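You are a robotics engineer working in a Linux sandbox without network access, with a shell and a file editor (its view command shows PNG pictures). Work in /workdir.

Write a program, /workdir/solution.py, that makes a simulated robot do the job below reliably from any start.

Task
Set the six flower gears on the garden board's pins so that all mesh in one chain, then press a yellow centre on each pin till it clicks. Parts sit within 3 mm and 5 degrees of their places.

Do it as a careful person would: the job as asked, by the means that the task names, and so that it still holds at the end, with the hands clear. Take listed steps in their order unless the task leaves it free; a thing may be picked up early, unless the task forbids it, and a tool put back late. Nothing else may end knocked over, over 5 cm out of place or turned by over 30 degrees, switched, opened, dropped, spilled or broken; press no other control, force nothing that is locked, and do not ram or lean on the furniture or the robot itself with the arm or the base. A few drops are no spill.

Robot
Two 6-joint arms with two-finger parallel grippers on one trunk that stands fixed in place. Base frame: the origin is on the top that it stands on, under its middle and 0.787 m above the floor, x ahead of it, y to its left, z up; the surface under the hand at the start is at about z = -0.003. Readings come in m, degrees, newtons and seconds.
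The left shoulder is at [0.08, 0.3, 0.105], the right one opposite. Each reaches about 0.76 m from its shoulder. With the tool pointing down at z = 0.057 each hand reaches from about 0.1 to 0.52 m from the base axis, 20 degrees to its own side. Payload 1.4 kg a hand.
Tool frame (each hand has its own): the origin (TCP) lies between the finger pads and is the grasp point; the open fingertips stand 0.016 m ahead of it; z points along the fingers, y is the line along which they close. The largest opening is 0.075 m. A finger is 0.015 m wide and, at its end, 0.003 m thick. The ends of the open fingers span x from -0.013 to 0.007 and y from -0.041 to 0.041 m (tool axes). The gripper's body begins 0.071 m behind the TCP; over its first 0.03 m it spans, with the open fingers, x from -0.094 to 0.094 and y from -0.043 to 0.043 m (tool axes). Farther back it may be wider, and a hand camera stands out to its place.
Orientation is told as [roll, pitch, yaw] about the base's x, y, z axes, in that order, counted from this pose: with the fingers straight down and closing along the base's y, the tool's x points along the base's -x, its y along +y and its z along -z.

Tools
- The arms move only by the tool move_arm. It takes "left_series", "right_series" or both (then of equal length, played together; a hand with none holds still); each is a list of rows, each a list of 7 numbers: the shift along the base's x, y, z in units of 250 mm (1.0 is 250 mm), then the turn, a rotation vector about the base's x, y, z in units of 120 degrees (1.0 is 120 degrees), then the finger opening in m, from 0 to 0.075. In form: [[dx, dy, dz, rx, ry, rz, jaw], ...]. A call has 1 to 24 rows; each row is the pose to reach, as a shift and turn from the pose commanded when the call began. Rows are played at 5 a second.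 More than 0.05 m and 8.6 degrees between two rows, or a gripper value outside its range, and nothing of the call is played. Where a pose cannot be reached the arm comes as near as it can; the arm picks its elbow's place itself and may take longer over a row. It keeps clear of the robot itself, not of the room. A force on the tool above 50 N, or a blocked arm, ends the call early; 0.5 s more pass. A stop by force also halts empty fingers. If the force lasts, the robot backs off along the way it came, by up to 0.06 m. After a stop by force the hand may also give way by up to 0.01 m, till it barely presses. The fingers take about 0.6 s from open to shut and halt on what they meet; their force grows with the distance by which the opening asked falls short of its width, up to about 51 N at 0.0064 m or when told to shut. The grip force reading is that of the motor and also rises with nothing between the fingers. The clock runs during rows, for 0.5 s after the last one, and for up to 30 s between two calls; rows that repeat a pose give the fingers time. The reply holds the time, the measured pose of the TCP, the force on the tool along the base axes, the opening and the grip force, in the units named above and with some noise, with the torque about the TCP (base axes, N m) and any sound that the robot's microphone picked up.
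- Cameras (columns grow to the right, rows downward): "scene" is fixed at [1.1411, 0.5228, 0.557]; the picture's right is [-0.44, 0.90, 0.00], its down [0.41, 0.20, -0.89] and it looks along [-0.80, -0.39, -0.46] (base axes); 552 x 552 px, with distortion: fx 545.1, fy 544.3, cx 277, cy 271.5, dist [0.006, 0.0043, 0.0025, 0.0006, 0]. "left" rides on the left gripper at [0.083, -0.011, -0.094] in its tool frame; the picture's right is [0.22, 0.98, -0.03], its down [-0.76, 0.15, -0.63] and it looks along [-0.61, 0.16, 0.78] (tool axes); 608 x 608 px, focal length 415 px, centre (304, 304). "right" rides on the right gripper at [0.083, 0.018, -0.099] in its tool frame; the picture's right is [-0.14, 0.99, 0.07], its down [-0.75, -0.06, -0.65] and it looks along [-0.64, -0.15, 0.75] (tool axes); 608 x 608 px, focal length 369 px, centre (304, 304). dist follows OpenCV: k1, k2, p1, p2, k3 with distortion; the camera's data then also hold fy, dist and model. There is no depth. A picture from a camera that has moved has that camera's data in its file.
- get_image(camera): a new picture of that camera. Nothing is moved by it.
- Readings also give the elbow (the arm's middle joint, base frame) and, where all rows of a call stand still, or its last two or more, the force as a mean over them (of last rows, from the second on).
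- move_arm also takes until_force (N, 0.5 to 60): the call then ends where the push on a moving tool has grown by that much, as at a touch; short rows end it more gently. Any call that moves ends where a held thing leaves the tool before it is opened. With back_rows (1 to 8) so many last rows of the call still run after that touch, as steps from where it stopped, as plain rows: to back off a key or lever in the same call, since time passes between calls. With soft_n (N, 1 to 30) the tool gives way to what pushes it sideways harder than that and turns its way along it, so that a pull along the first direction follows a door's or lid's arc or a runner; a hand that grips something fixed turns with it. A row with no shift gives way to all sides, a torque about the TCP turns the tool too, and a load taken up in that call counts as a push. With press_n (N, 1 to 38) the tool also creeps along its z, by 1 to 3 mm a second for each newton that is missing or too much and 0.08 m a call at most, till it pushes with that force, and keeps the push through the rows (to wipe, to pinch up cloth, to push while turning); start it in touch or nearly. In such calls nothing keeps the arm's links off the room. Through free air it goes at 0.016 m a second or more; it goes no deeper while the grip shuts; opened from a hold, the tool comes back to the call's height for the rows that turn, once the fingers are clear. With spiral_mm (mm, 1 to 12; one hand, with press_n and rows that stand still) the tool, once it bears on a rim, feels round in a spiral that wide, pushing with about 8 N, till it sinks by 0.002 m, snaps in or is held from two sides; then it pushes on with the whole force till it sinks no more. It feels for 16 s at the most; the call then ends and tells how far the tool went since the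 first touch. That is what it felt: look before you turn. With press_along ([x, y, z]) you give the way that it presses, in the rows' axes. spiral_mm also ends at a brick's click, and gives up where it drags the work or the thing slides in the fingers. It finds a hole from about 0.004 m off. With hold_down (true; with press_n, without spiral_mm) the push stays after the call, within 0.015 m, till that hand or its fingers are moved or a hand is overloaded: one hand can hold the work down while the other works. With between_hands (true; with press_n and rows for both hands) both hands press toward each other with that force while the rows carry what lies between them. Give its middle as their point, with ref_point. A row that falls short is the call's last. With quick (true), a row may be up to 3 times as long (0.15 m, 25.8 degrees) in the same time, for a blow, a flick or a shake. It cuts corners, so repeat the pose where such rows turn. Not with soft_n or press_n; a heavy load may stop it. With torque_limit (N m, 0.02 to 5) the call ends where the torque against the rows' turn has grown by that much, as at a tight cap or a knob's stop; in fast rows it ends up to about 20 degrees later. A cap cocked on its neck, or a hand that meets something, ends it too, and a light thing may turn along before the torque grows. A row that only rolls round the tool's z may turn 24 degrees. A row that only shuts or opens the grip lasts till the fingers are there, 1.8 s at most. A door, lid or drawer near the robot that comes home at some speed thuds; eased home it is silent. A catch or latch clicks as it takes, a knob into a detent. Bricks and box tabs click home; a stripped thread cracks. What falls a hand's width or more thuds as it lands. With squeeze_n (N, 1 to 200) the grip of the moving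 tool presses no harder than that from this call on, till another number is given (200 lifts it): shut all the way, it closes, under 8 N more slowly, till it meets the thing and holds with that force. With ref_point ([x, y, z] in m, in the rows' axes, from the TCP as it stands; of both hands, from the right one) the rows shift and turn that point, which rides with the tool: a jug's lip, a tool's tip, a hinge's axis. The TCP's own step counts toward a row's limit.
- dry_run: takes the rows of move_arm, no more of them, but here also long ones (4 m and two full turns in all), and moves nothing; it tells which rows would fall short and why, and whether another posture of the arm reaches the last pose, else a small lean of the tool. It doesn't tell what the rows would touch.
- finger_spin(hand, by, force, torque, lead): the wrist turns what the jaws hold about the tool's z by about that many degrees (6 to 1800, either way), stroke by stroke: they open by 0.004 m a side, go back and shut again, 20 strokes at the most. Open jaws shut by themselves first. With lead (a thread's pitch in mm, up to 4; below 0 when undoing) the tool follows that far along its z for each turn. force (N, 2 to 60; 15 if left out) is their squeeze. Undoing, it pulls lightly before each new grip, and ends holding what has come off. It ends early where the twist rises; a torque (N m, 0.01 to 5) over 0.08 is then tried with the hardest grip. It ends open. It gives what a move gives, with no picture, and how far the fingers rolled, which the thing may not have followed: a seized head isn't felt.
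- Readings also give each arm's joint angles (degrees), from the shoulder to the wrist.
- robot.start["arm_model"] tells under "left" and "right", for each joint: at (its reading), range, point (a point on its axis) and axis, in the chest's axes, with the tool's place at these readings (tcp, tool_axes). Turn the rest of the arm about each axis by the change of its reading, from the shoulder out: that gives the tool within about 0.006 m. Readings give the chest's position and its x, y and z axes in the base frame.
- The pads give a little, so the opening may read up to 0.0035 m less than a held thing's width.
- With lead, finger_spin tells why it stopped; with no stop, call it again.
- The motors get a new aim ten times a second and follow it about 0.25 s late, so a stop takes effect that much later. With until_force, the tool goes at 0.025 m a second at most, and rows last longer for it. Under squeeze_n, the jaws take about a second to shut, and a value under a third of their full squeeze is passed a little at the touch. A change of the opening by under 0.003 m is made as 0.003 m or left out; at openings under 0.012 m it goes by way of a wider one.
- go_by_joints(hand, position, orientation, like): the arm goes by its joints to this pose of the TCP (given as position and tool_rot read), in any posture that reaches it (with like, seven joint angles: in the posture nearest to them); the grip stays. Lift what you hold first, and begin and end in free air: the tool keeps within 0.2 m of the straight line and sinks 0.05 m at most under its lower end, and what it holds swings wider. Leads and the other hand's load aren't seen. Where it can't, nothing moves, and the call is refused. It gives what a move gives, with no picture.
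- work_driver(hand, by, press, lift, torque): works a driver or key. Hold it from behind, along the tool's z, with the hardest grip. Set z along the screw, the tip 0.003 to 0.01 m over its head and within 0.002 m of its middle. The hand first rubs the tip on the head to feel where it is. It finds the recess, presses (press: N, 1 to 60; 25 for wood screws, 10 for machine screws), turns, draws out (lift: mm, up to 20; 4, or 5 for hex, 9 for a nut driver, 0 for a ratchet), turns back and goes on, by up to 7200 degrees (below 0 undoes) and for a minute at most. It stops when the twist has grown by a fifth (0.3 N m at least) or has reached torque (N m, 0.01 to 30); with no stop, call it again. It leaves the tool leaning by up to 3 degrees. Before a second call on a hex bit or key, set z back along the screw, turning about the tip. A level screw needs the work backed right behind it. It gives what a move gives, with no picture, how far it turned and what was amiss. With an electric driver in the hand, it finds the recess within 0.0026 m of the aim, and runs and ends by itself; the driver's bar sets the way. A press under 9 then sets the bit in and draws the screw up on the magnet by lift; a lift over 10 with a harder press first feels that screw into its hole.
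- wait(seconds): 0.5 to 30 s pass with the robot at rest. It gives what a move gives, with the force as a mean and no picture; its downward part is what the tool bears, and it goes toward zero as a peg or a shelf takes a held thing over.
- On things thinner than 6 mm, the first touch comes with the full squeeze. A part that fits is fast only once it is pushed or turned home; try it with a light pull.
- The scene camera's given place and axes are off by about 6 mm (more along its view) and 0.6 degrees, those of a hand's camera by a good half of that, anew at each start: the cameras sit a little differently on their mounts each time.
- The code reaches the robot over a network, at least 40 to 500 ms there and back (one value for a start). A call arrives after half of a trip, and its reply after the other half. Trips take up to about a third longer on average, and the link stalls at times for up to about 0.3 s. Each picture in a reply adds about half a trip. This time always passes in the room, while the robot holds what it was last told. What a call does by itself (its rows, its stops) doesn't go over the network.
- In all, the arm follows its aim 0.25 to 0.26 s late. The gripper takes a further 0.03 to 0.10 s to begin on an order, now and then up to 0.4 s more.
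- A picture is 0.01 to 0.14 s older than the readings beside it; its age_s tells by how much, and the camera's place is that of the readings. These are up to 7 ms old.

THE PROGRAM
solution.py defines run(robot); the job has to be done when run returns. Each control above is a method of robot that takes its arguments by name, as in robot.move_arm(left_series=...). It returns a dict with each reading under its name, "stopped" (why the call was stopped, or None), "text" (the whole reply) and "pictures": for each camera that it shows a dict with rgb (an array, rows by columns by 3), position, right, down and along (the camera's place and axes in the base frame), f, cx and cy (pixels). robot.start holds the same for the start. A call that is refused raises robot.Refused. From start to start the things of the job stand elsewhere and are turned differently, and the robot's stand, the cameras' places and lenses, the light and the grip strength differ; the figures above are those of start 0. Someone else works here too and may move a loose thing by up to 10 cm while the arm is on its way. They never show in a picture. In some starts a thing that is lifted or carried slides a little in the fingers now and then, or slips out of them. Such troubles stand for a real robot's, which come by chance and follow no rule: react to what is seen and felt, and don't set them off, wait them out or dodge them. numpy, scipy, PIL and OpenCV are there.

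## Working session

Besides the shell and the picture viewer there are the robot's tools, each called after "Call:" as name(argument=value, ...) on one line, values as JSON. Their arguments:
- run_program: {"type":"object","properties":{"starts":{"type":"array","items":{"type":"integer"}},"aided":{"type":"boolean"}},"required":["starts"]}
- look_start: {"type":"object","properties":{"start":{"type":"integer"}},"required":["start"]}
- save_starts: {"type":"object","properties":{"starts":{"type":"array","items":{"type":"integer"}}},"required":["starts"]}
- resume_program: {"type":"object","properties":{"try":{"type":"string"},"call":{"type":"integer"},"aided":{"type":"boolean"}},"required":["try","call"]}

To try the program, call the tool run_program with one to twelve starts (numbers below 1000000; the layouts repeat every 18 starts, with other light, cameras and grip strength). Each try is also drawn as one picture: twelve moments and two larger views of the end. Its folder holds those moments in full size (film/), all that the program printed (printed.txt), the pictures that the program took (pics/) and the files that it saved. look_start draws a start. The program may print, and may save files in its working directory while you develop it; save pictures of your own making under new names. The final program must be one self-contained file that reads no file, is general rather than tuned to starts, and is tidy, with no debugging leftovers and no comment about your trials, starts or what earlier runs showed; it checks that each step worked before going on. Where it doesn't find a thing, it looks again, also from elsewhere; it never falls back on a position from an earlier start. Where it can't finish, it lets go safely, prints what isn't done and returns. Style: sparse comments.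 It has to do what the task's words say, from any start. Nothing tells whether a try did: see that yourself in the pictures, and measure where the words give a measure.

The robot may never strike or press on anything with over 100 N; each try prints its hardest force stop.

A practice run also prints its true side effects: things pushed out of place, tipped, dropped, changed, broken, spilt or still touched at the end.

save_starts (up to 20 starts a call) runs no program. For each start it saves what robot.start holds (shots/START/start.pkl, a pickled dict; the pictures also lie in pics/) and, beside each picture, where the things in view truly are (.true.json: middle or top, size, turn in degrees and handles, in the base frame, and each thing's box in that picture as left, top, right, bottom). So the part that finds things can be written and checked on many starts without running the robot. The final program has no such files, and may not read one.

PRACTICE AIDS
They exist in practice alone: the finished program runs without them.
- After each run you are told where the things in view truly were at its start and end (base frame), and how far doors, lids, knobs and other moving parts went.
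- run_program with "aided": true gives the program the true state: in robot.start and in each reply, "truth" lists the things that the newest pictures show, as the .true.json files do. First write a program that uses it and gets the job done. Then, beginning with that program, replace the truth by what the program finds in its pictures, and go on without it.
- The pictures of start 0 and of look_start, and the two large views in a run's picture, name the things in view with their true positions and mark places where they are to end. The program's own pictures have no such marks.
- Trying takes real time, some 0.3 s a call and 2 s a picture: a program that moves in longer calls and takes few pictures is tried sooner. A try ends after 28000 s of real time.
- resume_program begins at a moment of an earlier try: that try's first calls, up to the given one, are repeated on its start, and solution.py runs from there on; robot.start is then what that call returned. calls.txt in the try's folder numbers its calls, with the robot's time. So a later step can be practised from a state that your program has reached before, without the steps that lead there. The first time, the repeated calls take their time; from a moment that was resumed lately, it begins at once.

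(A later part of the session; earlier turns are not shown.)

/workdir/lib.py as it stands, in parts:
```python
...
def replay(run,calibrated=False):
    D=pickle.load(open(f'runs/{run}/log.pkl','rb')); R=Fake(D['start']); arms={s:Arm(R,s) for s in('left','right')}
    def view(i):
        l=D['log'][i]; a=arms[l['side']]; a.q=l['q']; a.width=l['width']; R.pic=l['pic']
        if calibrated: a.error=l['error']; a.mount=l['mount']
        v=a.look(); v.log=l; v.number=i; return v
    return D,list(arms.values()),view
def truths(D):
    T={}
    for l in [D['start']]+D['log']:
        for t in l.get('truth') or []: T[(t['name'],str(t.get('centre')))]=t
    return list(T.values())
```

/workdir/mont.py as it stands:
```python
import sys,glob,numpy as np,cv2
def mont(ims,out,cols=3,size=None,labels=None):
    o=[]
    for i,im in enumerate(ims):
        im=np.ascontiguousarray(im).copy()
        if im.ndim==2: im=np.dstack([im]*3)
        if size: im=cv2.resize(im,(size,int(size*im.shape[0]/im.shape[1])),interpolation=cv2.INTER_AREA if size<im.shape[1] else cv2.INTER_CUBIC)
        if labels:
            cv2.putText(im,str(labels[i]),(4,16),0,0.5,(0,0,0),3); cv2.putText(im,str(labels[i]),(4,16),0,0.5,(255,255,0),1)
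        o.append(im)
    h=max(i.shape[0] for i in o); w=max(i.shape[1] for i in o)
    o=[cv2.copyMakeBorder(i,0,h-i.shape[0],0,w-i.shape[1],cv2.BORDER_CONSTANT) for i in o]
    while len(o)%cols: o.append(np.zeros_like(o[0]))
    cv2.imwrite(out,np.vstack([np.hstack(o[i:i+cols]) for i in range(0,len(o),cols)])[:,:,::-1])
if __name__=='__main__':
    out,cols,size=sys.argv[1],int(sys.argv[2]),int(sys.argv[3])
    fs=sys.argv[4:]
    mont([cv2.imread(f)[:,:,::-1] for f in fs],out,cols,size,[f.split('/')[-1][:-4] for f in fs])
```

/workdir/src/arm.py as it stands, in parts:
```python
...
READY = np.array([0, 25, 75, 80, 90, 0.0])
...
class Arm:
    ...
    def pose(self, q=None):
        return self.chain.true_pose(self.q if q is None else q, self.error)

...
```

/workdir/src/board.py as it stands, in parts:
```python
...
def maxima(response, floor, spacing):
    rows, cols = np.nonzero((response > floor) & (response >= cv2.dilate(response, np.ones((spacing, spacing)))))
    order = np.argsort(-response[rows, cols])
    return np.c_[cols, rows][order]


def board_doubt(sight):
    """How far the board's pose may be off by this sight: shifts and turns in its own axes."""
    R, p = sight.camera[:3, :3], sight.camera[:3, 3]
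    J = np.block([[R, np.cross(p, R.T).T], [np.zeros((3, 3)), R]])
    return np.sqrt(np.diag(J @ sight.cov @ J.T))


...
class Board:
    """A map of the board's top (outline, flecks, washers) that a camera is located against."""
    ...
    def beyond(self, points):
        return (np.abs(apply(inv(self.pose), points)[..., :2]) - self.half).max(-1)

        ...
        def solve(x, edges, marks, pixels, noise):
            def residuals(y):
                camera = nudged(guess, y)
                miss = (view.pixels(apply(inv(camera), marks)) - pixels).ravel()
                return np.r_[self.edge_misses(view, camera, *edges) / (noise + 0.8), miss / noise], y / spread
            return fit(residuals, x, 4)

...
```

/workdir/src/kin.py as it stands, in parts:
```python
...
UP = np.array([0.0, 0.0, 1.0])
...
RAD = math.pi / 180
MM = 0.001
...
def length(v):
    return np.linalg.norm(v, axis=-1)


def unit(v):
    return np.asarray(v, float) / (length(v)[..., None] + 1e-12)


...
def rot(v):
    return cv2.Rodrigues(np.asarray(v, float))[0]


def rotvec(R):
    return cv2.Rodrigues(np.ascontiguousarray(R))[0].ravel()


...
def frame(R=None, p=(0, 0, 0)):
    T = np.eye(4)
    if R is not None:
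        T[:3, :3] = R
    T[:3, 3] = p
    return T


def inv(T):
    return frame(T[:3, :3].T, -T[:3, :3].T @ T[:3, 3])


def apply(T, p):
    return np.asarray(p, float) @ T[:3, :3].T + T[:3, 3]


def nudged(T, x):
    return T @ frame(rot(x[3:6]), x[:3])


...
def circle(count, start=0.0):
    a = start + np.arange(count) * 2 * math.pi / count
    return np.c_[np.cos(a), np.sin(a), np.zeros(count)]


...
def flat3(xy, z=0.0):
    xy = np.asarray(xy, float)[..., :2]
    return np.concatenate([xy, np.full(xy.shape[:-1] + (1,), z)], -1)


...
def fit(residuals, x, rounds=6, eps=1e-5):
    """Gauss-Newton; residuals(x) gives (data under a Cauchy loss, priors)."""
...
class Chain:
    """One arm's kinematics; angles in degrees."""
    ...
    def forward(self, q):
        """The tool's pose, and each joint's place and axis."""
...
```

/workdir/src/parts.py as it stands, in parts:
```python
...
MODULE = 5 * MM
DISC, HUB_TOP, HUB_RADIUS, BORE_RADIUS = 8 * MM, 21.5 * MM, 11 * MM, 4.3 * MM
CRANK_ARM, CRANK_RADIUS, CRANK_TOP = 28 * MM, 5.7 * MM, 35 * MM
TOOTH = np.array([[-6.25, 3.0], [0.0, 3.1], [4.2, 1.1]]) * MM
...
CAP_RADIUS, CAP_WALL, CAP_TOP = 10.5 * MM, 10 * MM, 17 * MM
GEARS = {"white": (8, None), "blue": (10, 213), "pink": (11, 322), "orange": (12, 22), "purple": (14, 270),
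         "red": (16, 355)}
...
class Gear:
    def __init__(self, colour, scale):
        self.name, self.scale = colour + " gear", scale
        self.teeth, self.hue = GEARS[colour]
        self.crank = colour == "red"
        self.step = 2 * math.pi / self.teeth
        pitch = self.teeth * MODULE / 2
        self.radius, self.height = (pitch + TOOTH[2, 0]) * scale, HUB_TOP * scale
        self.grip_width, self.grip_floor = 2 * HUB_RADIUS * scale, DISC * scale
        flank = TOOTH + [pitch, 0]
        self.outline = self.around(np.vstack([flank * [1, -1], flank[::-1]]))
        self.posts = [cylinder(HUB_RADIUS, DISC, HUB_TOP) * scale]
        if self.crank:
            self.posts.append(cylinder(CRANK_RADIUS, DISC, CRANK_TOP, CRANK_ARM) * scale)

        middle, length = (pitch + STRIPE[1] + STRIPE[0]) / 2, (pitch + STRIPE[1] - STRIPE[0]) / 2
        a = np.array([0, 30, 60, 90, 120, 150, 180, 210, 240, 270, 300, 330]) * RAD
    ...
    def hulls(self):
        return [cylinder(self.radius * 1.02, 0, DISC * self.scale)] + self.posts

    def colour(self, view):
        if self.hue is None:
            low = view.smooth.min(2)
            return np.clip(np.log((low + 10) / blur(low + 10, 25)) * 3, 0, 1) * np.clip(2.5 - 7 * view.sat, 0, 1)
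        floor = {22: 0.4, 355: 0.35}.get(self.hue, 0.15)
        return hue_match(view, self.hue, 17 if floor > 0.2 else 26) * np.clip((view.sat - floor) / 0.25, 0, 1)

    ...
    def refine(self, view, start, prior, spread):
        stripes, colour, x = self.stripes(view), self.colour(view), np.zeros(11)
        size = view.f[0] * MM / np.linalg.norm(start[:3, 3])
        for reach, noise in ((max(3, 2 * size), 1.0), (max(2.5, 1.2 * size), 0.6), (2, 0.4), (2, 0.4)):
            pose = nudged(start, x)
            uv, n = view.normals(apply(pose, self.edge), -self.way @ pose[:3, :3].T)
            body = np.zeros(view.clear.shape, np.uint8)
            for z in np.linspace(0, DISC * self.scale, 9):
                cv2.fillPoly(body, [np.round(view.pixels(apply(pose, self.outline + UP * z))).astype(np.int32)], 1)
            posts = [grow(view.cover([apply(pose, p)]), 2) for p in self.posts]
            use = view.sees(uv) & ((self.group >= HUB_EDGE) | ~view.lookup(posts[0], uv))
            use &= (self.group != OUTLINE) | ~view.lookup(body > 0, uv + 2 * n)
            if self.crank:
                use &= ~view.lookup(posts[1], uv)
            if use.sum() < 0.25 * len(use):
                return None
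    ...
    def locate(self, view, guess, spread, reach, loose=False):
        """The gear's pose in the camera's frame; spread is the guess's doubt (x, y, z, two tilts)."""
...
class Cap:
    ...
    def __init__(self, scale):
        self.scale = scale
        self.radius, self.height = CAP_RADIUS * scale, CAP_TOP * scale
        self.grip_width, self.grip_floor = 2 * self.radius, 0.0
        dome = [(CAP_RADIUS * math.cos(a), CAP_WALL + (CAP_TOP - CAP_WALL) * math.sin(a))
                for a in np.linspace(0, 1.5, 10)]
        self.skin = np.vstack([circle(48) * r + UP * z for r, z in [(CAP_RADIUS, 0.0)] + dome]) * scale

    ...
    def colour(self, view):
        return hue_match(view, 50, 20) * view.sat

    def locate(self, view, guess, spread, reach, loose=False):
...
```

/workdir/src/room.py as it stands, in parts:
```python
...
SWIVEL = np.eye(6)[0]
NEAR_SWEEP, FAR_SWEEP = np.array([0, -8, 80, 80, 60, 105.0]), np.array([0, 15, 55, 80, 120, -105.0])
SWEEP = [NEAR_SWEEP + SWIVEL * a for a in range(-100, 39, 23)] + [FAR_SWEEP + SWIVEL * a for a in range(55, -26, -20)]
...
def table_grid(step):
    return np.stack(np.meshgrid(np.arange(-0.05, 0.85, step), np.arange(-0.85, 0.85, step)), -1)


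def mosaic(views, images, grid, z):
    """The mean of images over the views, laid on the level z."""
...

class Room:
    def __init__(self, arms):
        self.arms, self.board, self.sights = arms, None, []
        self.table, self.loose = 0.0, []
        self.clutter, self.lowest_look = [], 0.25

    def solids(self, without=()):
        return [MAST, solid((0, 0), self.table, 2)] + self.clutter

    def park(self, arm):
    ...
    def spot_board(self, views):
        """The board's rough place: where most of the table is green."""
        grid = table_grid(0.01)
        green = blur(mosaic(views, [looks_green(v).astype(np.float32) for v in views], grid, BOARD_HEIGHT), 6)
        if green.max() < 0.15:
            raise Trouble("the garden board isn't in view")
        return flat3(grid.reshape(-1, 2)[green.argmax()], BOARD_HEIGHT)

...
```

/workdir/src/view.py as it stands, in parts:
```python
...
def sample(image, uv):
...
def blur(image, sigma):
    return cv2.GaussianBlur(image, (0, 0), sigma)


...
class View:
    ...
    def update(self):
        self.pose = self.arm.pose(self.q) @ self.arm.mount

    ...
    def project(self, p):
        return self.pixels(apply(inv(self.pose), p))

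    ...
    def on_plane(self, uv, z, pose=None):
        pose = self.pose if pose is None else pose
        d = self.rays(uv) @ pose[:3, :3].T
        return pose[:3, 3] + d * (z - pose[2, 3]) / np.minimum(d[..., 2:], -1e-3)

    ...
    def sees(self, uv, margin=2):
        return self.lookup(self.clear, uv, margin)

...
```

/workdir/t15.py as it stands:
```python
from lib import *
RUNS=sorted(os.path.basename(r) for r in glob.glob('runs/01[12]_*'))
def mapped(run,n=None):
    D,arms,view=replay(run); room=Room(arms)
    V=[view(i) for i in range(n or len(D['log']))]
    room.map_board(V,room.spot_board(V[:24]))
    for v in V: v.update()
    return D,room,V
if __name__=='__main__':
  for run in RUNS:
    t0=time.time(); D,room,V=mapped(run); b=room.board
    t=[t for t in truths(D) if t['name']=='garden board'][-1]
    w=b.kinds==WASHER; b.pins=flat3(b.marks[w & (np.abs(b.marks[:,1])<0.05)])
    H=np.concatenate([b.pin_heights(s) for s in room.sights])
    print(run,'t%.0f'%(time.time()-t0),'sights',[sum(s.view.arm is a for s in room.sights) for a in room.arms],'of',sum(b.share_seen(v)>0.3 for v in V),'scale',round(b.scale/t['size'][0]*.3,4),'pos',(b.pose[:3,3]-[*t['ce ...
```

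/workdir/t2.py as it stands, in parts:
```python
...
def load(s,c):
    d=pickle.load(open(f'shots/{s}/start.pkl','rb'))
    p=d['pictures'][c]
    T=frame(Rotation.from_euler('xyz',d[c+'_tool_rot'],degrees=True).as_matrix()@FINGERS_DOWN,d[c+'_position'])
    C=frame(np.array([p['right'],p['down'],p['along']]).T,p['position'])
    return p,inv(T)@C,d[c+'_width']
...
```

```bash
cd /workdir && python - <<'EOF'
s=open('src/room.py').read()
s=s.replace("np.array([0, -8, 80, 80, 60, 105.0]), np","np.array([0, -18, 94, 83, 58, 110.0]), np")
s=s.replace('''class Room:
''','''def tall_things(views, table):
    """Heights over a grid of what stands up: places that, seen from any side, hide the table behind them."""
    grid = table_grid(0.008)
    shades = [np.log(blur(view.smooth, 2) + 25) for view in views]

    def layer(images, z):
        spots = [view.project(flat3(grid, z)) for view in views]
        return (np.array([sample(image, uv) for image, uv in zip(images, spots)]),
                np.array([view.sees(uv) for view, uv in zip(views, spots)]))

    def middle(colours, seen):
        ranked = np.sort(np.where(seen[..., None], colours, 9), axis=0)
        return np.take_along_axis(ranked, (seen.sum(0) // 2)[None, ..., None], 0)[0]

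    def differs(change):
        return length(change - 0.7 * change.mean(-1, keepdims=True))

    colours, seen = layer(shades, table)
    gains = np.zeros((len(views), 1, 1, 3), np.float32)
    for _ in range(4):
        ground = middle(colours - gains, seen)
        gains[:, 0, 0] = [np.median((c - ground)[s], axis=0) if s.any() else np.zeros(3) for c, s in zip(colours, seen)]
    odd = []
    for view, shade, gain in zip(views, shades, gains):
        pixels = np.stack(np.meshgrid(*map(np.arange, view.size)), -1)
        cells = (view.on_plane(pixels, table)[..., :2] - grid[0, 0]) / 0.008
        odd.append(np.dstack([shade - gain, differs(shade - gain - sample(ground, cells)) > 0.16]))
    heights = np.zeros(grid.shape[:2])
    for height in np.arange(0.05, 0.24, 0.012):
        values, seen = layer(odd, table + height)
        alike = differs(values[..., :3] - middle(values[..., :3], seen)) < 0.25
        votes = (seen & alike & (values[..., 3] > 0.5)).sum(0)
        heights[(votes >= 3) & (votes >= 0.7 * seen.sum(0))] = height
    return grid, heights, ground


class Room:
''')
open('src/room.py','w').write(s)
EOF
cat > t18.py <<'EOF'
from t15 import *
def cached(run):
    f=f'v/map_{run}.pkl'
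    if not os.path.exists(f):
        D,room,V=mapped(run); pickle.dump(([a.error for a in room.arms],vars(room.board)),open(f,'wb'))
    E,B=pickle.load(open(f,'rb')); D,arms,view=replay(run); room=Room(arms)
    for a,e in zip(arms,E): a.error=e
    room.board=Board(frame(),1); vars(room.board).update(B); room.table=room.board.pose[2,3]-0.025
    return D,room,[view(i) for i in range(len(D['log']))]
if __name__=='__main__':
  ims=[]
  for run in RUNS:
    D,room,V=cached(run); t0=time.time()
    grid,H,G=tall_things(V,room.table); print(run,time.time()-t0)
    im=np.clip(np.exp(np.minimum(G,6))-25,0,255).astype('uint8')//2
    im[H>0]=cv2.applyColorMap((H/0.24*255).astype('uint8'),cv2.COLORMAP_JET)[...,::-1][H>0]
    im=cv2.resize(im,None,fx=3,fy=3,interpolation=0)
    for t in truths(D):
        if 'size' in t and t['size'][2]>0.065: cv2.circle(im,tuple(((t['centre'][:2]-grid[0,0])/0.008*3+1).astype(int)),16,(255,255,255),1)
    ims.append(im)
  mont(ims,'v/a.png',4,None,RUNS)
EOF
python t18.py
```

```text
011_start1 2.6661362648010254
011_start8 2.558161973953247
012_start19 3.3373589515686035
012_start22 2.7910354137420654
012_start23 2.6066176891326904
012_start26 3.261051654815674
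012_start29 3.2623279094696045
012_start33 3.160963535308838
```

View /workdir/v/a.png

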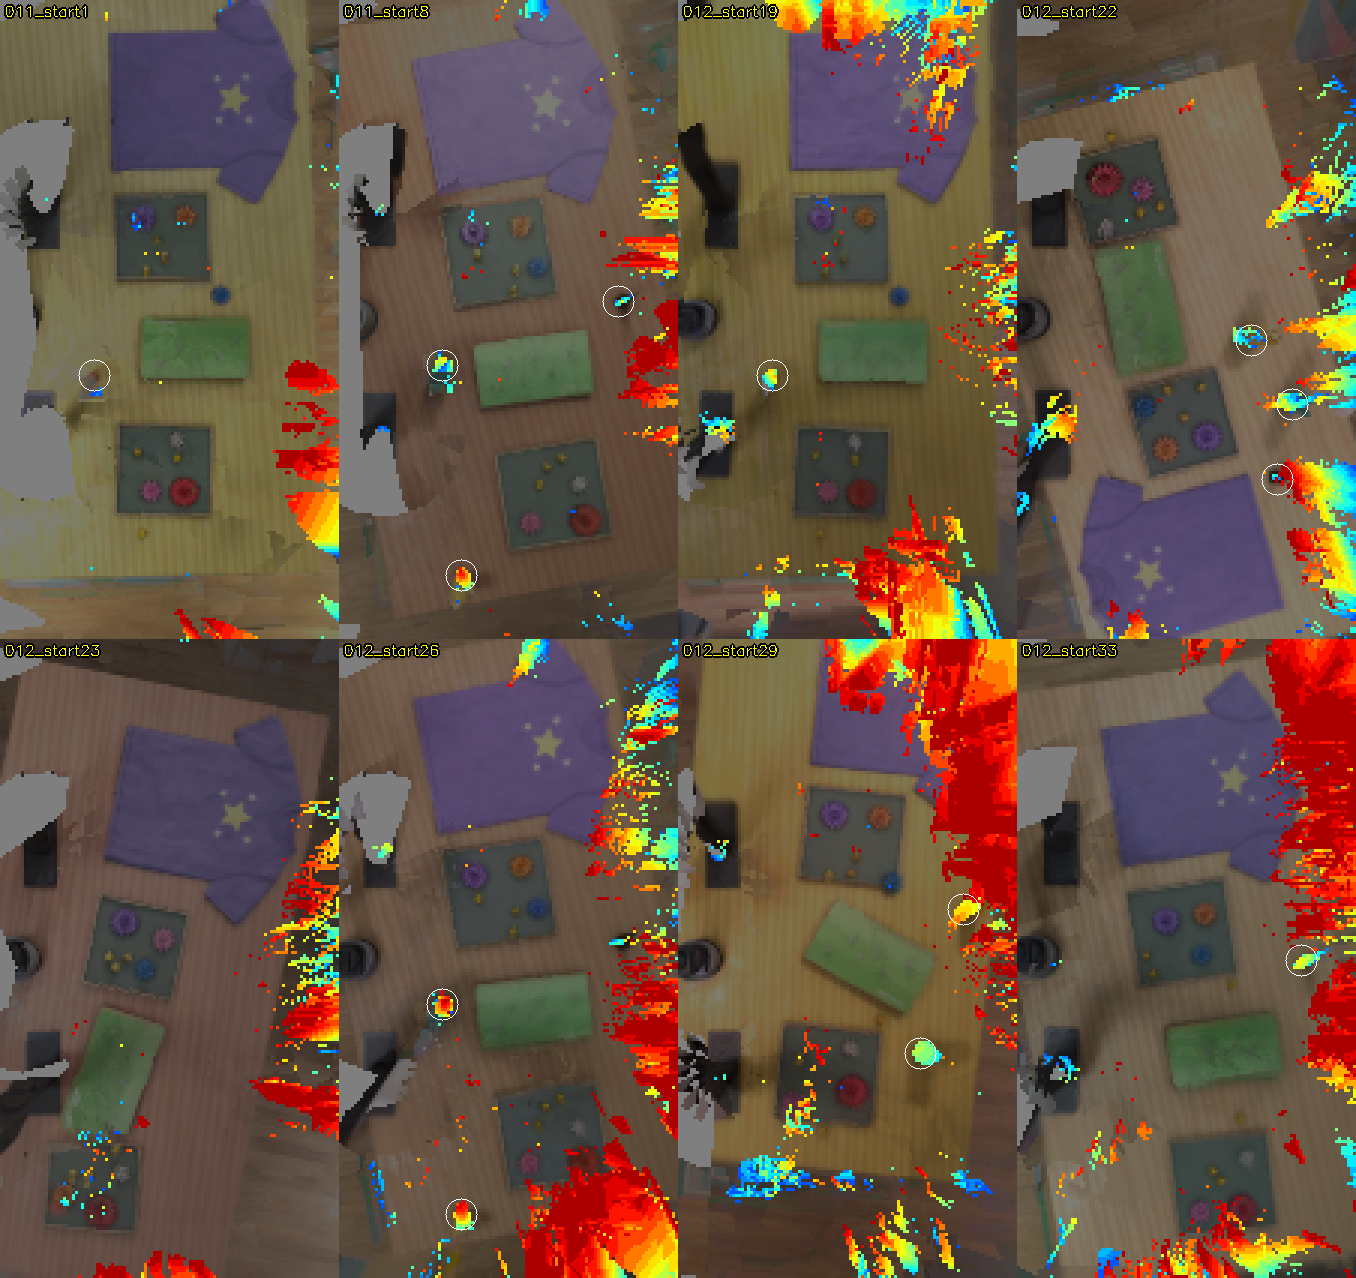

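```bash
cd /workdir && python - <<'EOF'
s=open('src/room.py').read()
a=s.index("    heights = np.zeros(grid.shape[:2])"); b=s.index("class Room:")
s=s[:a]+'''    levels, evidence = np.arange(0.04, 0.24, 0.012), []
    for level in levels:
        values, seen = layer(odd, table + level)
        evidence.append(blur((values * seen).sum(0) / (seen.sum(0) + 1), 0.8) - 0.5)
    standing = np.cumsum(evidence, axis=0)
    heights = levels[standing.argmax(0)] * (standing[:5].max(0) > 0.3) * (standing.max(0) > 0.5)
    return grid, heights, ground


'''+s[b:]
s=s.replace("odd.append(np.dstack([shade - gain, differs(shade - gain - sample(ground, cells)) > 0.16]))","odd.append(np.clip(differs(shade - gain - sample(ground, cells)) / 0.1 - 1, 0, 1))")
open('src/room.py','w').write(s)
EOF
python t18.py >/dev/null
```

```text
(no output)
```

View /workdir/v/a.png

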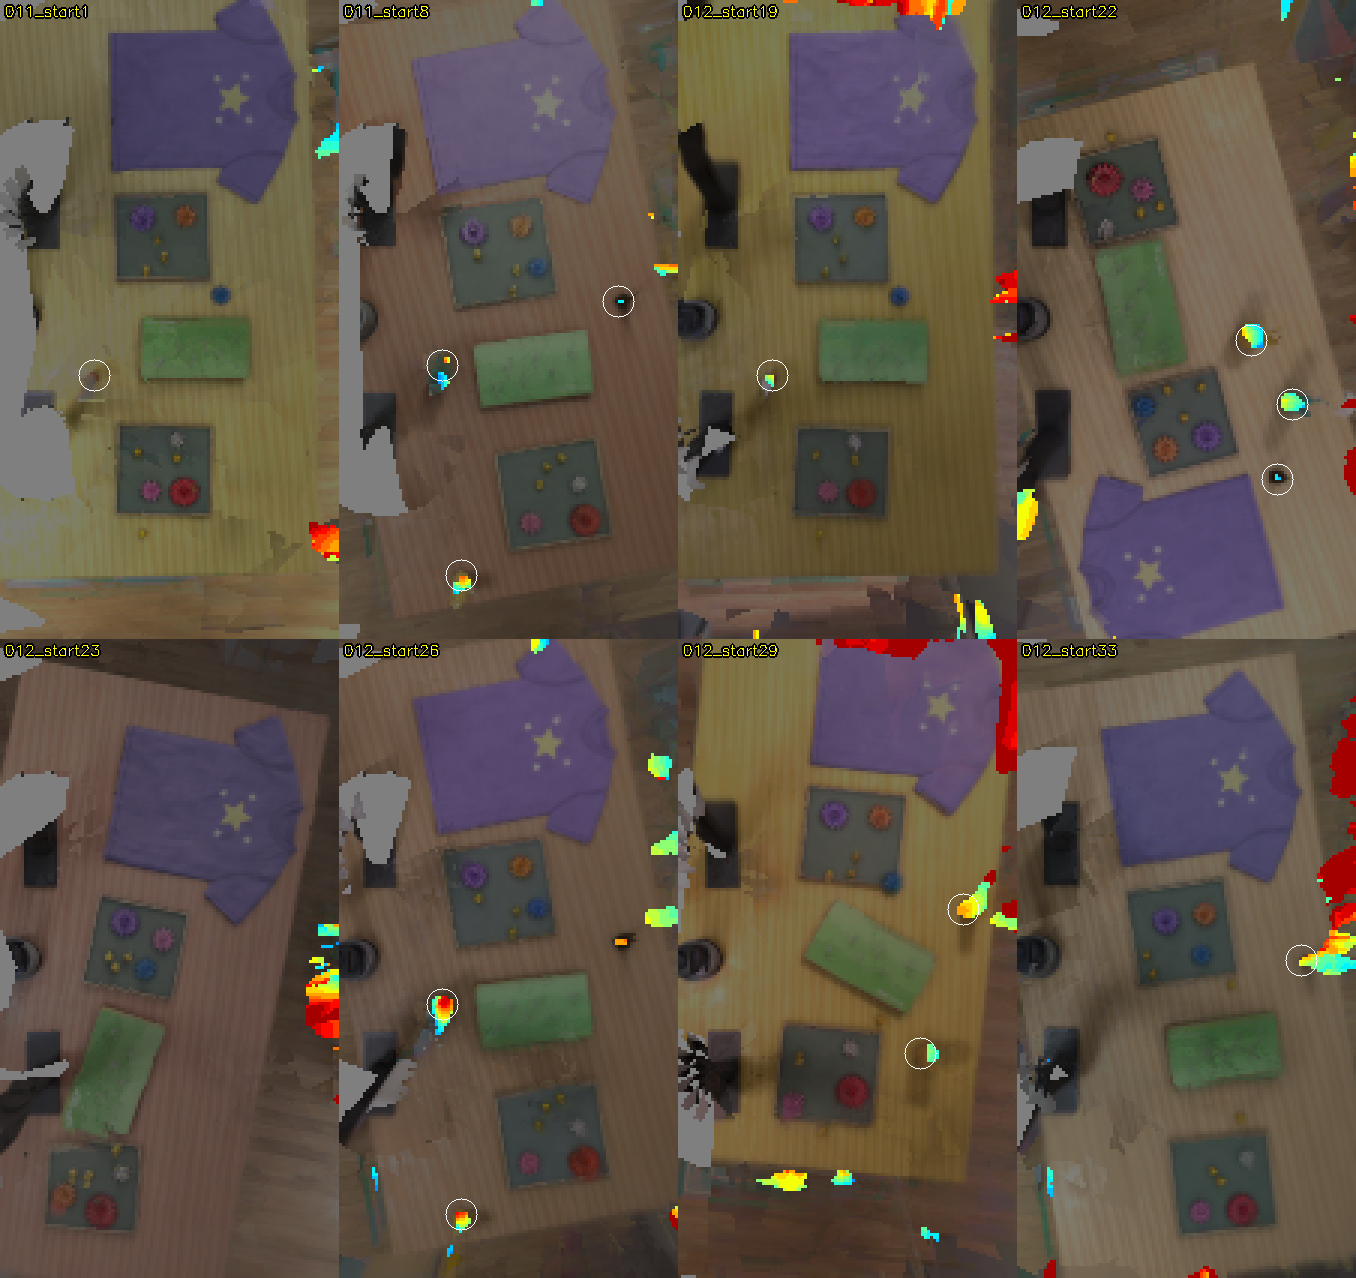

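```bash
cd /workdir && cat > t19.py <<'EOF'
from t18 import *
import lib
src=open('src/room.py').read(); a=src.index('def tall_things'); b=src.index('class Room')
for run in RUNS:
    D,room,V=cached(run); T=truths(D)
    tall=[t for t in T if 'size' in t and t['size'][2]>0.065 and t['centre'][2]>0]; work=np.array([t['centre'][:2] for t in T if 'flower' in t['name'] or 'garden' in t['name']])
    for th in (0.4,0.33):
        exec(src[a:b].replace('0.8) - 0.5)','0.8) - %f)'%th),vars(lib))
        grid,H,G=lib.tall_things(V,room.table)
        near=np.array([length(grid-t['centre'][:2]) for t in tall]).reshape((-1,)+H.shape)
        ph=(H>0)&(near>0.09).all(0)&(length(grid[:,:,None]-work).min(2)<0.14)
        print(run,th,[(t['name'][:5],t['size'][2],round(float(H[n<0.04].max()),2),int((H[n<0.09]>0).sum())) for t,n in zip(tall,near)],'phantoms',ph.sum(),grid[ph].mean(0) if ph.any() else '')
EOF
python t19.py
```

```text
011_start1 0.4 [('tooth', 0.14, 0.0, 3)] phantoms 0 
011_start1 0.33 [('tooth', 0.14, 0.08, 10)] phantoms 0 
011_start8 0.4 [('shamp', 0.17, 0.22, 58), ('paint', 0.15, 0.21, 41), ('model', 0.17, 0.23, 8)] phantoms 0 
011_start8 0.33 [('shamp', 0.17, 0.23, 76), ('paint', 0.15, 0.22, 54), ('model', 0.17, 0.23, 11)] phantoms 3 [ 0.25 -0.31]
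012_start19 0.4 [('tooth', 0.14, 0.16, 19)] phantoms 4 [ 0.43 -0.27]
012_start19 0.33 [('tooth', 0.14, 0.17, 26)] phantoms 20 [0.41 0.11]
012_start22 0.4 [('model', 0.17, 0.1, 6), ('seeds', 0.114, 0.22, 73), ('shamp', 0.17, 0.23, 61)] phantoms 6 [ 0.22 -0.61]
012_start22 0.33 [('model', 0.17, 0.12, 8), ('seeds', 0.114, 0.23, 92), ('shamp', 0.17, 0.23, 83)] phantoms 16 [ 0.22 -0.6 ]
012_start23 0.4 [] phantoms 0 
012_start23 0.33 [] phantoms 4 [0.15 0.65]
012_start26 0.4 [('shamp', 0.17, 0.23, 97), ('paint', 0.15, 0.23, 54)] phantoms 0 
012_start26 0.33 [('shamp', 0.17, 0.23, 115), ('paint', 0.15, 0.23, 80)] phantoms 2 [0.56 0.49]
012_start29 0.4 [('seeds', 0.114, 0.14, 37), ('paint', 0.15, 0.23, 143)] phantoms 61 [0.34 0.51]
012_start29 0.33 [('seeds', 0.114, 0.18, 53), ('paint', 0.15, 0.23, 169)] phantoms 117 [0.35 0.41]
012_start33 0.4 [('tooth', 0.14, 0.21, 103)] phantoms 0 
012_start33 0.33 [('tooth', 0.14, 0.23, 126)] phantoms 21 [0.48 0.79]
```

```bash
cd /workdir && python - <<'EOF'
s=open('src/room.py').read()
s=s.replace("0.8) - 0.5)\n    standing","0.8) - 0.42)\n    standing")
s=s.replace('''    heights = levels[standing.argmax(0)] * (standing[:5].max(0) > 0.3) * (standing.max(0) > 0.5)
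    return grid, heights, ground''','''    heights = levels[(standing >= 0.9 * standing.max(0)).argmax(0)]
    return grid, heights * (standing[:5].max(0) > 0.3) * (standing.max(0) > 0.6)''')
s+='''
    def find(self, views, parts):
        """For each of parts, the places where the views show one like it, best first."""
        grid = table_grid(0.003)
        colours = mosaic(views, [np.dstack([p.colour(v) for p in parts]) for v in views], grid, self.table + 0.014)
        results = []
        for k, part in enumerate(parts):
            size, found = part.radius / 0.003, []
            blobs = blur(colours[..., k], size / 2) - blur(colours[..., k], 1.3 * size)
            for col, row in maxima(blobs, 0.02, 7)[:5 if isinstance(part, Gear) else 24]:
                place = flat3(grid[row, col], self.table + 0.003)
                if self.board.beyond(place) < 0:
                    place[2] = self.board.pose[2, 3] + 0.003
                match = self.confirm(views, part, frame(None, place))
                if match and all(length((match.pose - other.pose)[:2, 3]) > 1.5 * part.radius for other in found):
                    found.append(match)
            results.append(sorted(found, key=lambda f: -f.quality))
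        return results

    def confirm(self, views, part, guess):
        def handicap(view):
            hidden = 1 - view.sees(view.project(apply(guess, circle(12) * (part.radius + 0.01)))).mean()
            way = view.pose[:3, 3] - guess[:3, 3]
            return way @ way / way[2] + hidden + 9 * (hidden > 0.5)

        fits = []
        for view in sorted((v for v in views if handicap(v) < 9), key=handicap)[:3]:
            match = part.locate(view, inv(view.pose) @ guess, [0.02, 0.02, 0.004, 0.2, 0.2], 0.016, True)
            fits.append(Record(pose=view.pose @ match.pose, quality=match.quality) if match else Record(quality=0))
            if len(fits) == 2 and max(f.quality for f in fits) < 0.4:
                break
        fits.sort(key=lambda f: -f.quality)
        quality = np.mean([f.quality for f in fits[:2]]) if fits else 0
        return Record(pose=fits[0].pose, quality=quality) if quality > 0.2 else None
'''
open('src/room.py','w').write(s)
s=open('src/parts.py').read()
s=s.replace("8 * MM, 21.5 * MM, 11 * MM","8 * MM, 21 * MM, 11 * MM").replace("5.7 * MM, 35 * MM","5.7 * MM, 34 * MM").replace('"pink": (11, 322), "orange": (12, 22)','"pink": (11, 326), "orange": (12, 22)')
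s=s.replace("self.radius, self.height = (pitch + TOOTH[2, 0]) * scale, HUB_TOP * scale","self.radius, self.height = (pitch + TOOTH[2, 0]) * scale[0], HUB_TOP * scale[2]")
s=s.replace("2 * HUB_RADIUS * scale, DISC * scale","2 * HUB_RADIUS * scale[0], DISC * scale[2]")
s=s.replace("DISC * self.scale)] + self.posts","self.grip_floor)] + self.posts").replace("np.linspace(0, DISC * self.scale, 9)","np.linspace(0, self.grip_floor, 9)")
s=s.replace("CAP_RADIUS * scale, CAP_TOP * scale","CAP_RADIUS * scale[0], CAP_TOP * scale[2]")
open('src/parts.py','w').write(s)
EOF
cat > t20.py <<'EOF'
from t18 import *
for run in RUNS:
    D,room,V=cached(run); T=truths(D); t0=time.time()
    sc=np.array([room.board.scale]*2+[[t for t in T if t['name']=='garden board'][0]['size'][2]/0.058])
    parts=[Gear(c,sc) for c in GEARS]+[Cap(sc)]
    R=room.find(V,parts); o=[]
    for p,r in zip(parts,R):
        tt=np.array([t['centre'][:2] for t in T if t['name'].startswith(p.name.split()[0]+' flower' if isinstance(p,Gear) else 'flower')])
        d=[length(tt-f.pose[:2,3]).min()*1000 for f in r]
        o.append(p.name[:3]+' '+' '.join('%.2f%s'%(f.quality,'/%d'%x if x<30 else 'X') for f,x in zip(r,d)))
    print(run,'%.0fs'%(time.time()-t0),' | '.join(o))
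EOF
python t20.py
```

```text
011_start1 15s whi 0.89/12 | blu 0.75/10 | pin 0.70/18 0.27X | ora 0.64/14 | pur 0.69/5 | red 0.70/17 | yel 1.00/15 1.00/13 1.00/9 1.00/8 1.00/11 0.95/20 0.24X 0.23X
011_start8 15s whi 0.82/10 0.23X | blu 0.70/5 | pin 0.65/7 | ora 0.64/0 0.28X | pur 0.69/3 | red 0.67/8 | yel 1.00/6 1.00/6 1.00/7 1.00/3 1.00/3 0.96/3 0.29X
012_start19 19s whi 0.80/12 0.24X | blu 0.70/14 | pin 0.68/19 | ora 0.66/17 0.28X | pur 0.66/13 | red 0.69/19 | yel 1.00/14 1.00/18 1.00/12 1.00/11 0.99/13 0.82/24 0.82X 0.47X 0.25X 0.24X 0.21X
012_start22 20s whi 0.84/28 | blu 0.69/12 0.25X | pin 0.67/29 0.29X | ora 0.63/10 | pur 0.71/10 | red 0.79X | yel 1.00/28 1.00/25 1.00/14 1.00/13 0.99/14 0.97X 0.33X 0.24X 0.24X
012_start23 18s whi 0.86/8 0.26X 0.21X | blu 0.74/8 | pin 0.69/9 0.28X | ora 0.66/15 | pur 0.73/5 | red 0.68/17 | yel 1.00/3 1.00/16 1.00/6 1.00/14 1.00/2 0.93/15 0.34X 0.26X
012_start26 20s whi 0.84/8 | blu 0.69/3 | pin 0.63/4 | ora 0.74/3 0.32X | pur 0.66/2 | red 0.70/4 | yel 1.00/5 1.00/6 1.00/5 1.00/3 1.00/1 1.00/3 0.29X 0.21X
012_start29 18s whi 0.96/11 | blu 0.73/12 | pin 0.72/12 0.27X | ora 0.68/10 | pur 0.72/8 | red 0.78/11 | yel 1.00/11 1.00/11 1.00/13 0.86/11 0.75/9 0.68/10 0.50X 0.40X 0.35X 0.32X 0.30X
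012_start33 19s whi 0.79/9 0.26X | blu 0.74/11 | pin 0.70/4 0.47X 0.32X 0.30X | ora 0.68/15 | pur 0.75/11 | red 0.72/8 | yel 1.00/7 1.00/11 1.00/7 1.00/7 0.95/9 0.90/7src/parts.py:147: RuntimeWarning: Mean of empty slice.
  quality = (close[group == STRIPE_EDGE].mean() + close[group != STRIPE_EDGE].mean()) / 2
numpy/_core/_methods.py:144: RuntimeWarning: invalid value encountered in scalar divide
  ret = ret.dtype.type(ret / rcount)
```

```bash
cd /workdir && cat > t21.py <<'EOF'
from t15 import *
f='v/allsights.pkl'
if not os.path.exists(f):
    O=[]
    for run in RUNS[2:]:
        D,room,V=mapped(run); t=[t for t in truths(D) if t['name']=='garden board'][-1]; k=t['size'][0]/.3/room.board.scale
        B=room.board.pose.copy(); B[:3,3]=[*t['centre'][:2],t['foot_top_z'][1]-t['size'][2]*33/58]
        for a in room.arms: O.append((run,D['start']['arm_model'][a.side],D['start']['chest position'],B,a.mount,[(s.view.q,frame(s.camera[:3,:3],s.camera[:3,3]*k),board_doubt(s)) for s in room.sights if s.view.arm is a]))
    for run,o in pickle.load(open('v/sights.pkl','rb')).items():
        st=pickle.load(open(f'runs/{run}/log.pkl','rb'))['start']; t=[t for t in st['truth'] if t['name']=='garden board'][0]
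        sc=o['sc']*0.3053/0.3; k=sc*146.7/(o['sc']*151); B=o['pose'].copy(); B[2,3]=t['foot_top_z'][1]-t['size'][2]*33/58
        for side in('left','right'):
            ch=Chain(st['arm_model'][side],np.array(st['chest position'])); S=[]
            for l,tool,mount,c,cov,i in o['S']:
                if l['side']==side and l['tag']=='board':
                    c=frame(c[:3,:3],c[:3,3]*k); S.append((ch.solve(l['T'],l['q']),c,board_doubt(Record(camera=c,cov=cov)))); m=mount
            O.append((run,st['arm_model'][side],st['chest position'],B,m,S))
    pickle.dump(O,open(f,'wb'))
O=pickle.load(open(f,'rb'))
def torques(ch,q):
    T,p,axes=ch.forward(q)
    C=np.array([(p[1]+p[2])/2,(p[2]+p[3])/2,p[4],apply(T,[-0.04,0,-0.09])]); w=np.array([12,9,7,8])[:,None]
    return np.array([0]+[np.cross(axes[j],((C[min(j-1,3):]-p[j])*w[min(j-1,3):]).sum(0))[2]*-1 for j in range(1,6)])
for label,gain,sag5,foc in(('base',0,0,0),('gain',.02,0,0),('sag5',0,1,0),('foc',0,0,.01),('all',.02,1,0)):
    sp=np.r_[1,1,1.5,4,3,4,[1e-9,.15,.2,.2,sag5+1e-9,1e-9],[gain+1e-9]*6,[1*MM]*3,[.3*MM]*3,[.3*RAD]*3,.005,foc+1e-9]; X=[];RS=[]
    for run,model,chest,B,mount,S in O:
        ch=Chain(model,np.array(chest)); TQ=[torques(ch,q) for q,c,d in S]
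        def res(y):
            x=y*sp; E=[]
            for (q,c,d),tq in zip(S,TQ):
                seen=inv(c); seen[2,3]*=1+x[28]
                T=inv(B@frame(rot(UP*x[27])))@frame(None,x[18:21])@nudged(ch.forward(q+x[:6]+(x[6:12]+0.2)*tq+x[12:18]*(q-READY))[0],x[21:27])@mount@seen
                E.append(np.r_[T[:3,3],rotvec(T[:3,:3])]/np.hypot(d,np.r_[[.0005+.002*length(c[:3,3])]*3,[.003]*3]))
            return np.ravel(E)/2,y/2
        y,_=fit(lambda y:(res(y)[0]/10,y/2),np.zeros(len(sp)),4,1e-3); y,_=fit(res,y,6,1e-3); X.append(y*sp); RS.append(res(y)[0].std()*2)
    X=np.array(X); print(label,np.mean(RS).round(2),np.array(RS).round(1)); X[:,12:18]*=100; X[:,18:24]*=1000; X[:,24:28]/=RAD; X[:,28]*=100
    if label in('base','all','foc'): print('  mean',X.mean(0)); print('  std ',X.std(0))
EOF
python t21.py
```

```text
base 0.92 [1.1 1.1 1.4 2.3 1.1 0.6 1.1 0.7 0.9 0.7 0.9 0.5 1.  1.4 0.7 0.5 0.5 0.7 0.7 0.6]
  mean [-0.13 -0.33 -1.03  0.46  0.38 -0.34  0.   -0.14 -0.04  0.04 -0.   -0.    0.   -0.    0.   -0.   -0.    0.   -0.    0.1   0.14  0.02 -0.04 -0.05  0.05 -0.04  0.03 -0.09
 -0.  ]
  std  [0.95 1.5  0.58 2.27 1.43 2.58 0.   0.06 0.06 0.09 0.   0.   0.   0.   0.   0.   0.   0.   2.53 1.66 0.41 0.22 0.1  0.11 0.14 0.15 0.07 0.59 0.  ]
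gain 0.85 [1.  1.  1.4 2.1 1.  0.5 1.  0.7 0.8 0.6 0.9 0.5 0.8 1.3 0.6 0.5 0.4 0.6 0.6 0.6]
sag5 0.89 [1.1 1.  1.4 2.1 1.1 0.5 1.1 0.7 0.8 0.7 0.9 0.5 0.9 1.4 0.7 0.5 0.5 0.7 0.7 0.6]
foc 0.91 [1.1 1.1 1.4 2.3 1.1 0.6 1.1 0.7 0.8 0.7 0.9 0.5 0.9 1.4 0.6 0.5 0.4 0.7 0.7 0.6]
  mean [-0.13 -0.3  -0.91  0.35  0.39 -0.34  0.   -0.14 -0.04  0.02 -0.   -0.    0.   -0.    0.   -0.   -0.    0.    0.01  0.05  0.13 -0.03 -0.03 -0.05  0.04 -0.05  0.02 -0.08
 -0.18]
  std  [0.96 1.43 0.71 2.41 1.44 2.59 0.   0.06 0.06 0.08 0.   0.   0.   0.   0.   0.   0.   0.   2.35 1.52 0.41 0.12 0.08 0.1  0.15 0.15 0.05 0.58 0.49]
all 0.85 [1.  1.  1.4 2.1 1.  0.5 1.  0.7 0.8 0.6 0.9 0.5 0.8 1.3 0.6 0.5 0.4 0.6 0.6 0.6]
  mean [ 0.05 -0.51 -0.93  0.49  0.39 -0.35  0.   -0.12 -0.07  0.01 -0.01  0.   -0.29 -0.27  0.1  -0.23  0.24  0.02 -0.02  0.14  0.1   0.01 -0.04 -0.04  0.06 -0.03  0.03 -0.07
 -0.  ]
  std  [0.77 0.74 0.6  2.27 1.43 2.6  0.   0.06 0.06 0.08 0.2  0.   1.03 1.42 0.73 0.71 0.72 0.16 1.97 1.3  0.4  0.16 0.1  0.06 0.15 0.18 0.07 0.57 0.  ]
```

```bash
cd /workdir && cat > t22.py <<'EOF'
from lib import *
O=pickle.load(open('v/allsights.pkl','rb'))
def torques(ch,q):
    T,p,axes=ch.forward(q)
    C=np.array([(p[1]+p[2])/2,(p[2]+p[3])/2,p[4],apply(T,[-0.04,0,-0.09])]); w=np.array([12,9,7,8])[:,None]
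    return np.array([0]+[np.cross(axes[j],((C[min(j-1,3):]-p[j])*w[min(j-1,3):]).sum(0))[2]*-1 for j in range(1,6)])
for label,tilt,link,mnt,back in(('base',0,0,1,0),('tilt',.01,0,1,0),('link',0,.003,1,0),('mount',0,0,6,0),('back',0,0,1,.5)):
    sp=np.r_[1,1,1.5,4,3,4,[0,.15,.2,.2,.3,0],tilt,tilt,link,link,back,back,[1*MM]*3,[.3*MM*mnt]*3,[.3*RAD*mnt]*3,.005]+1e-9; X=[];RS=[]
    for run,model,chest,B,mount,S in O[:12]:
        ch=Chain(model,np.array(chest)); TQ=[torques(ch,q) for q,c,d in S]
        def res(y,raw=False):
            x=y*sp; E=[]
            for (q,c,d),tq in zip(S,TQ):
                T,p,ax=ch.forward(q+x[:6]+(x[6:12]+0.2)*tq+np.r_[0,x[16]*np.tanh(tq[1]*3),0,0,x[17]*np.tanh(tq[4]*10),0])
                T=frame(None,x[14]*unit(p[2]-p[1])+x[15]*unit(p[3]-p[2])-ch.foot)@T
                T=inv(B@frame(rot(UP*x[27])))@frame(rot([x[12],x[13],0]),x[18:21]+ch.foot)@nudged(T,x[21:27])@mount@inv(c)
                e=np.r_[T[:3,3],rotvec(T[:3,:3])]
                if raw: print(q.round(),e[:3]*1000,e[3:]/RAD,d[:3]*1000,d[3:]/RAD)
                E.append(e/np.hypot(d,np.r_[[.0005+.002*length(c[:3,3])]*3,[.003]*3]))
            return np.ravel(E)/2,y/2
        y,_=fit(lambda y:(res(y)[0]/10,y/2),np.zeros(len(sp)),4,1e-3); y,_=fit(res,y,6,1e-3); X.append(y*sp); RS.append((res(y)[0].std()*2,y@y))
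        if label=='base' and len(X)==4: res(y,True)
    X=np.array(X); print(label,np.mean(RS,0).round(2),np.array(RS).T.round(1)); X[:,14:16]*=1000; X[:,18:24]*=1000; X[:,24:28]/=RAD; X[:,12:14]/=RAD
    print('  rms',np.sqrt((X**2).mean(0)))
    if label=='base': print(X[:,:6].T)
EOF
python t22.py
```

```text
[  38.   -5.   81.   72.   84. -111.] [-0.5   2.28  0.8 ] [ 0.07 -0.17  0.12] [0.07 0.08 0.2 ] [0.1  0.08 0.03]
[ 17. -10.  83.  79.  74. -95.] [-5.86 -1.78  0.59] [ 0.07  0.03 -0.16] [0.17 0.09 0.23] [0.1  0.07 0.04]
[ 38.  -8.  80.  80.  60. 106.] [0.54 1.54 1.61] [ 0.25 -0.34  0.09] [0.06 0.06 0.22] [0.19 0.12 0.03]
[ 15.  -8.  80.  80.  60. 105.] [-7.16 -1.15 -1.25] [0.04 0.19 0.14] [0.06 0.05 0.24] [0.23 0.19 0.04]
[ 55.  -5.  79.  74.  92. 104.] [1.78 2.88 1.99] [ 0.18 -0.38 -0.15] [0.05 0.07 0.19] [0.14 0.09 0.04]
[  55.   15.   55.   80.  120. -105.] [ 1.68  3.72 -1.96] [ 0.1  -0.38 -0.11] [0.09 0.09 0.29] [0.2  0.17 0.04]
[ -8.  -8.  81.  79.  60. 105.] [-14.86  -0.19  -3.69] [0.34 0.72 0.3 ] [0.1  0.11 0.34] [0.36 0.27 0.07]
[  35.   14.   56.   79.  120. -105.] [-5.14 -1.28 -3.78] [ 0.34  0.29 -0.42] [0.4  0.36 0.97] [0.42 0.3  0.12]
base [ 1.01 18.55] [[ 1.1  1.1  1.4  2.2  1.1  0.6  1.1  0.7  0.8  0.7  0.9  0.5]
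 [28.7 27.9 39.3 37.6 15.3  4.9  6.1  3.8 20.6 13.2 14.6 10.5]]
  rms [0.95 1.28 1.16 2.09 1.38 2.51 0.   0.13 0.07 0.04 0.31 0.   0.   0.   0.   0.   0.   0.   2.18 1.6  0.42 0.07 0.07 0.12 0.12 0.16 0.05 0.59]
[[-1.14  0.39 -0.62 -1.5  -1.07 -0.98  0.4   0.25  0.83  0.66 -1.16  1.36]
 [ 0.18 -1.86  0.97  2.52 -1.14 -0.34 -1.05 -0.68 -1.6  -1.21 -0.99 -0.98]
 [-1.13 -0.7  -1.44 -1.77 -1.05 -0.57 -1.15 -1.25 -0.53 -0.86 -1.35 -1.44]
 [ 2.3  -2.15  2.53  4.86 -0.81  1.84 -0.35  0.02 -1.8  -0.77 -1.01 -1.86]
 [-0.58 -1.32  1.33  1.38 -2.03 -0.65  0.44  0.68  0.31  0.96 -2.45  2.22]
 [ 1.36  1.92  2.87 -5.36  0.27  0.34 -1.61  3.13 -0.66  1.11  1.   -4.24]]
tilt [ 0.76 21.32] [[ 0.9  0.8  1.   1.9  1.1  0.5  0.5  0.4  0.6  0.6  0.5  0.4]
 [31.7 32.5 50.  50.  14.3  5.3  9.6  6.4 18.3 12.9 16.1  8.9]]
  rms [1.01 1.1  0.81 2.16 1.25 2.52 0.   0.15 0.07 0.03 0.39 0.   0.2  0.8  0.   0.   0.   0.   2.22 1.5  0.4  0.07 0.07 0.1  0.12 0.18 0.05 0.63]
link [ 1.01 16.94] [[ 1.1  1.   1.4  2.3  1.1  0.5  1.1  0.7  0.8  0.7  0.9  0.5]
 [27.4 25.7 35.8 27.3 15.1  5.   6.2  4.1 18.8 12.7 14.9 10.5]]
  rms [0.95 0.87 1.19 1.8  1.38 2.52 0.   0.12 0.08 0.04 0.31 0.   0.   0.   1.3  2.18 0.   0.   2.02 1.46 0.14 0.07 0.06 0.13 0.13 0.16 0.04 0.59]
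mount [ 0.97 17.84] [[ 1.1  1.   1.4  2.1  1.1  0.5  1.1  0.7  0.7  0.6  0.9  0.5]
 [26.7 27.2 38.5 37.7 14.5  4.9  6.2  3.7 20.  11.3 13.  10.4]]
  rms [0.93 1.29 1.11 2.37 1.29 2.27 0.   0.13 0.07 0.04 0.21 0.   0.   0.   0.   0.   0.   0.   2.01 1.49 0.46 0.53 0.42 2.22 0.15 0.31 0.31 0.6 ]
back [ 1.01 16.54] [[ 1.1  1.1  1.4  2.2  1.1  0.5  1.1  0.7  0.8  0.7  0.9  0.5]
 [27.4 23.1 37.3 33.3 15.   4.9  5.9  3.4 17.   9.4 12.1  9.7]]
  rms [0.94 1.09 1.14 2.05 1.38 2.5  0.   0.13 0.07 0.04 0.05 0.   0.   0.   0.   0.   0.27 0.2  2.02 1.52 0.4  0.06 0.07 0.09 0.13 0.21 0.05 0.59]
```

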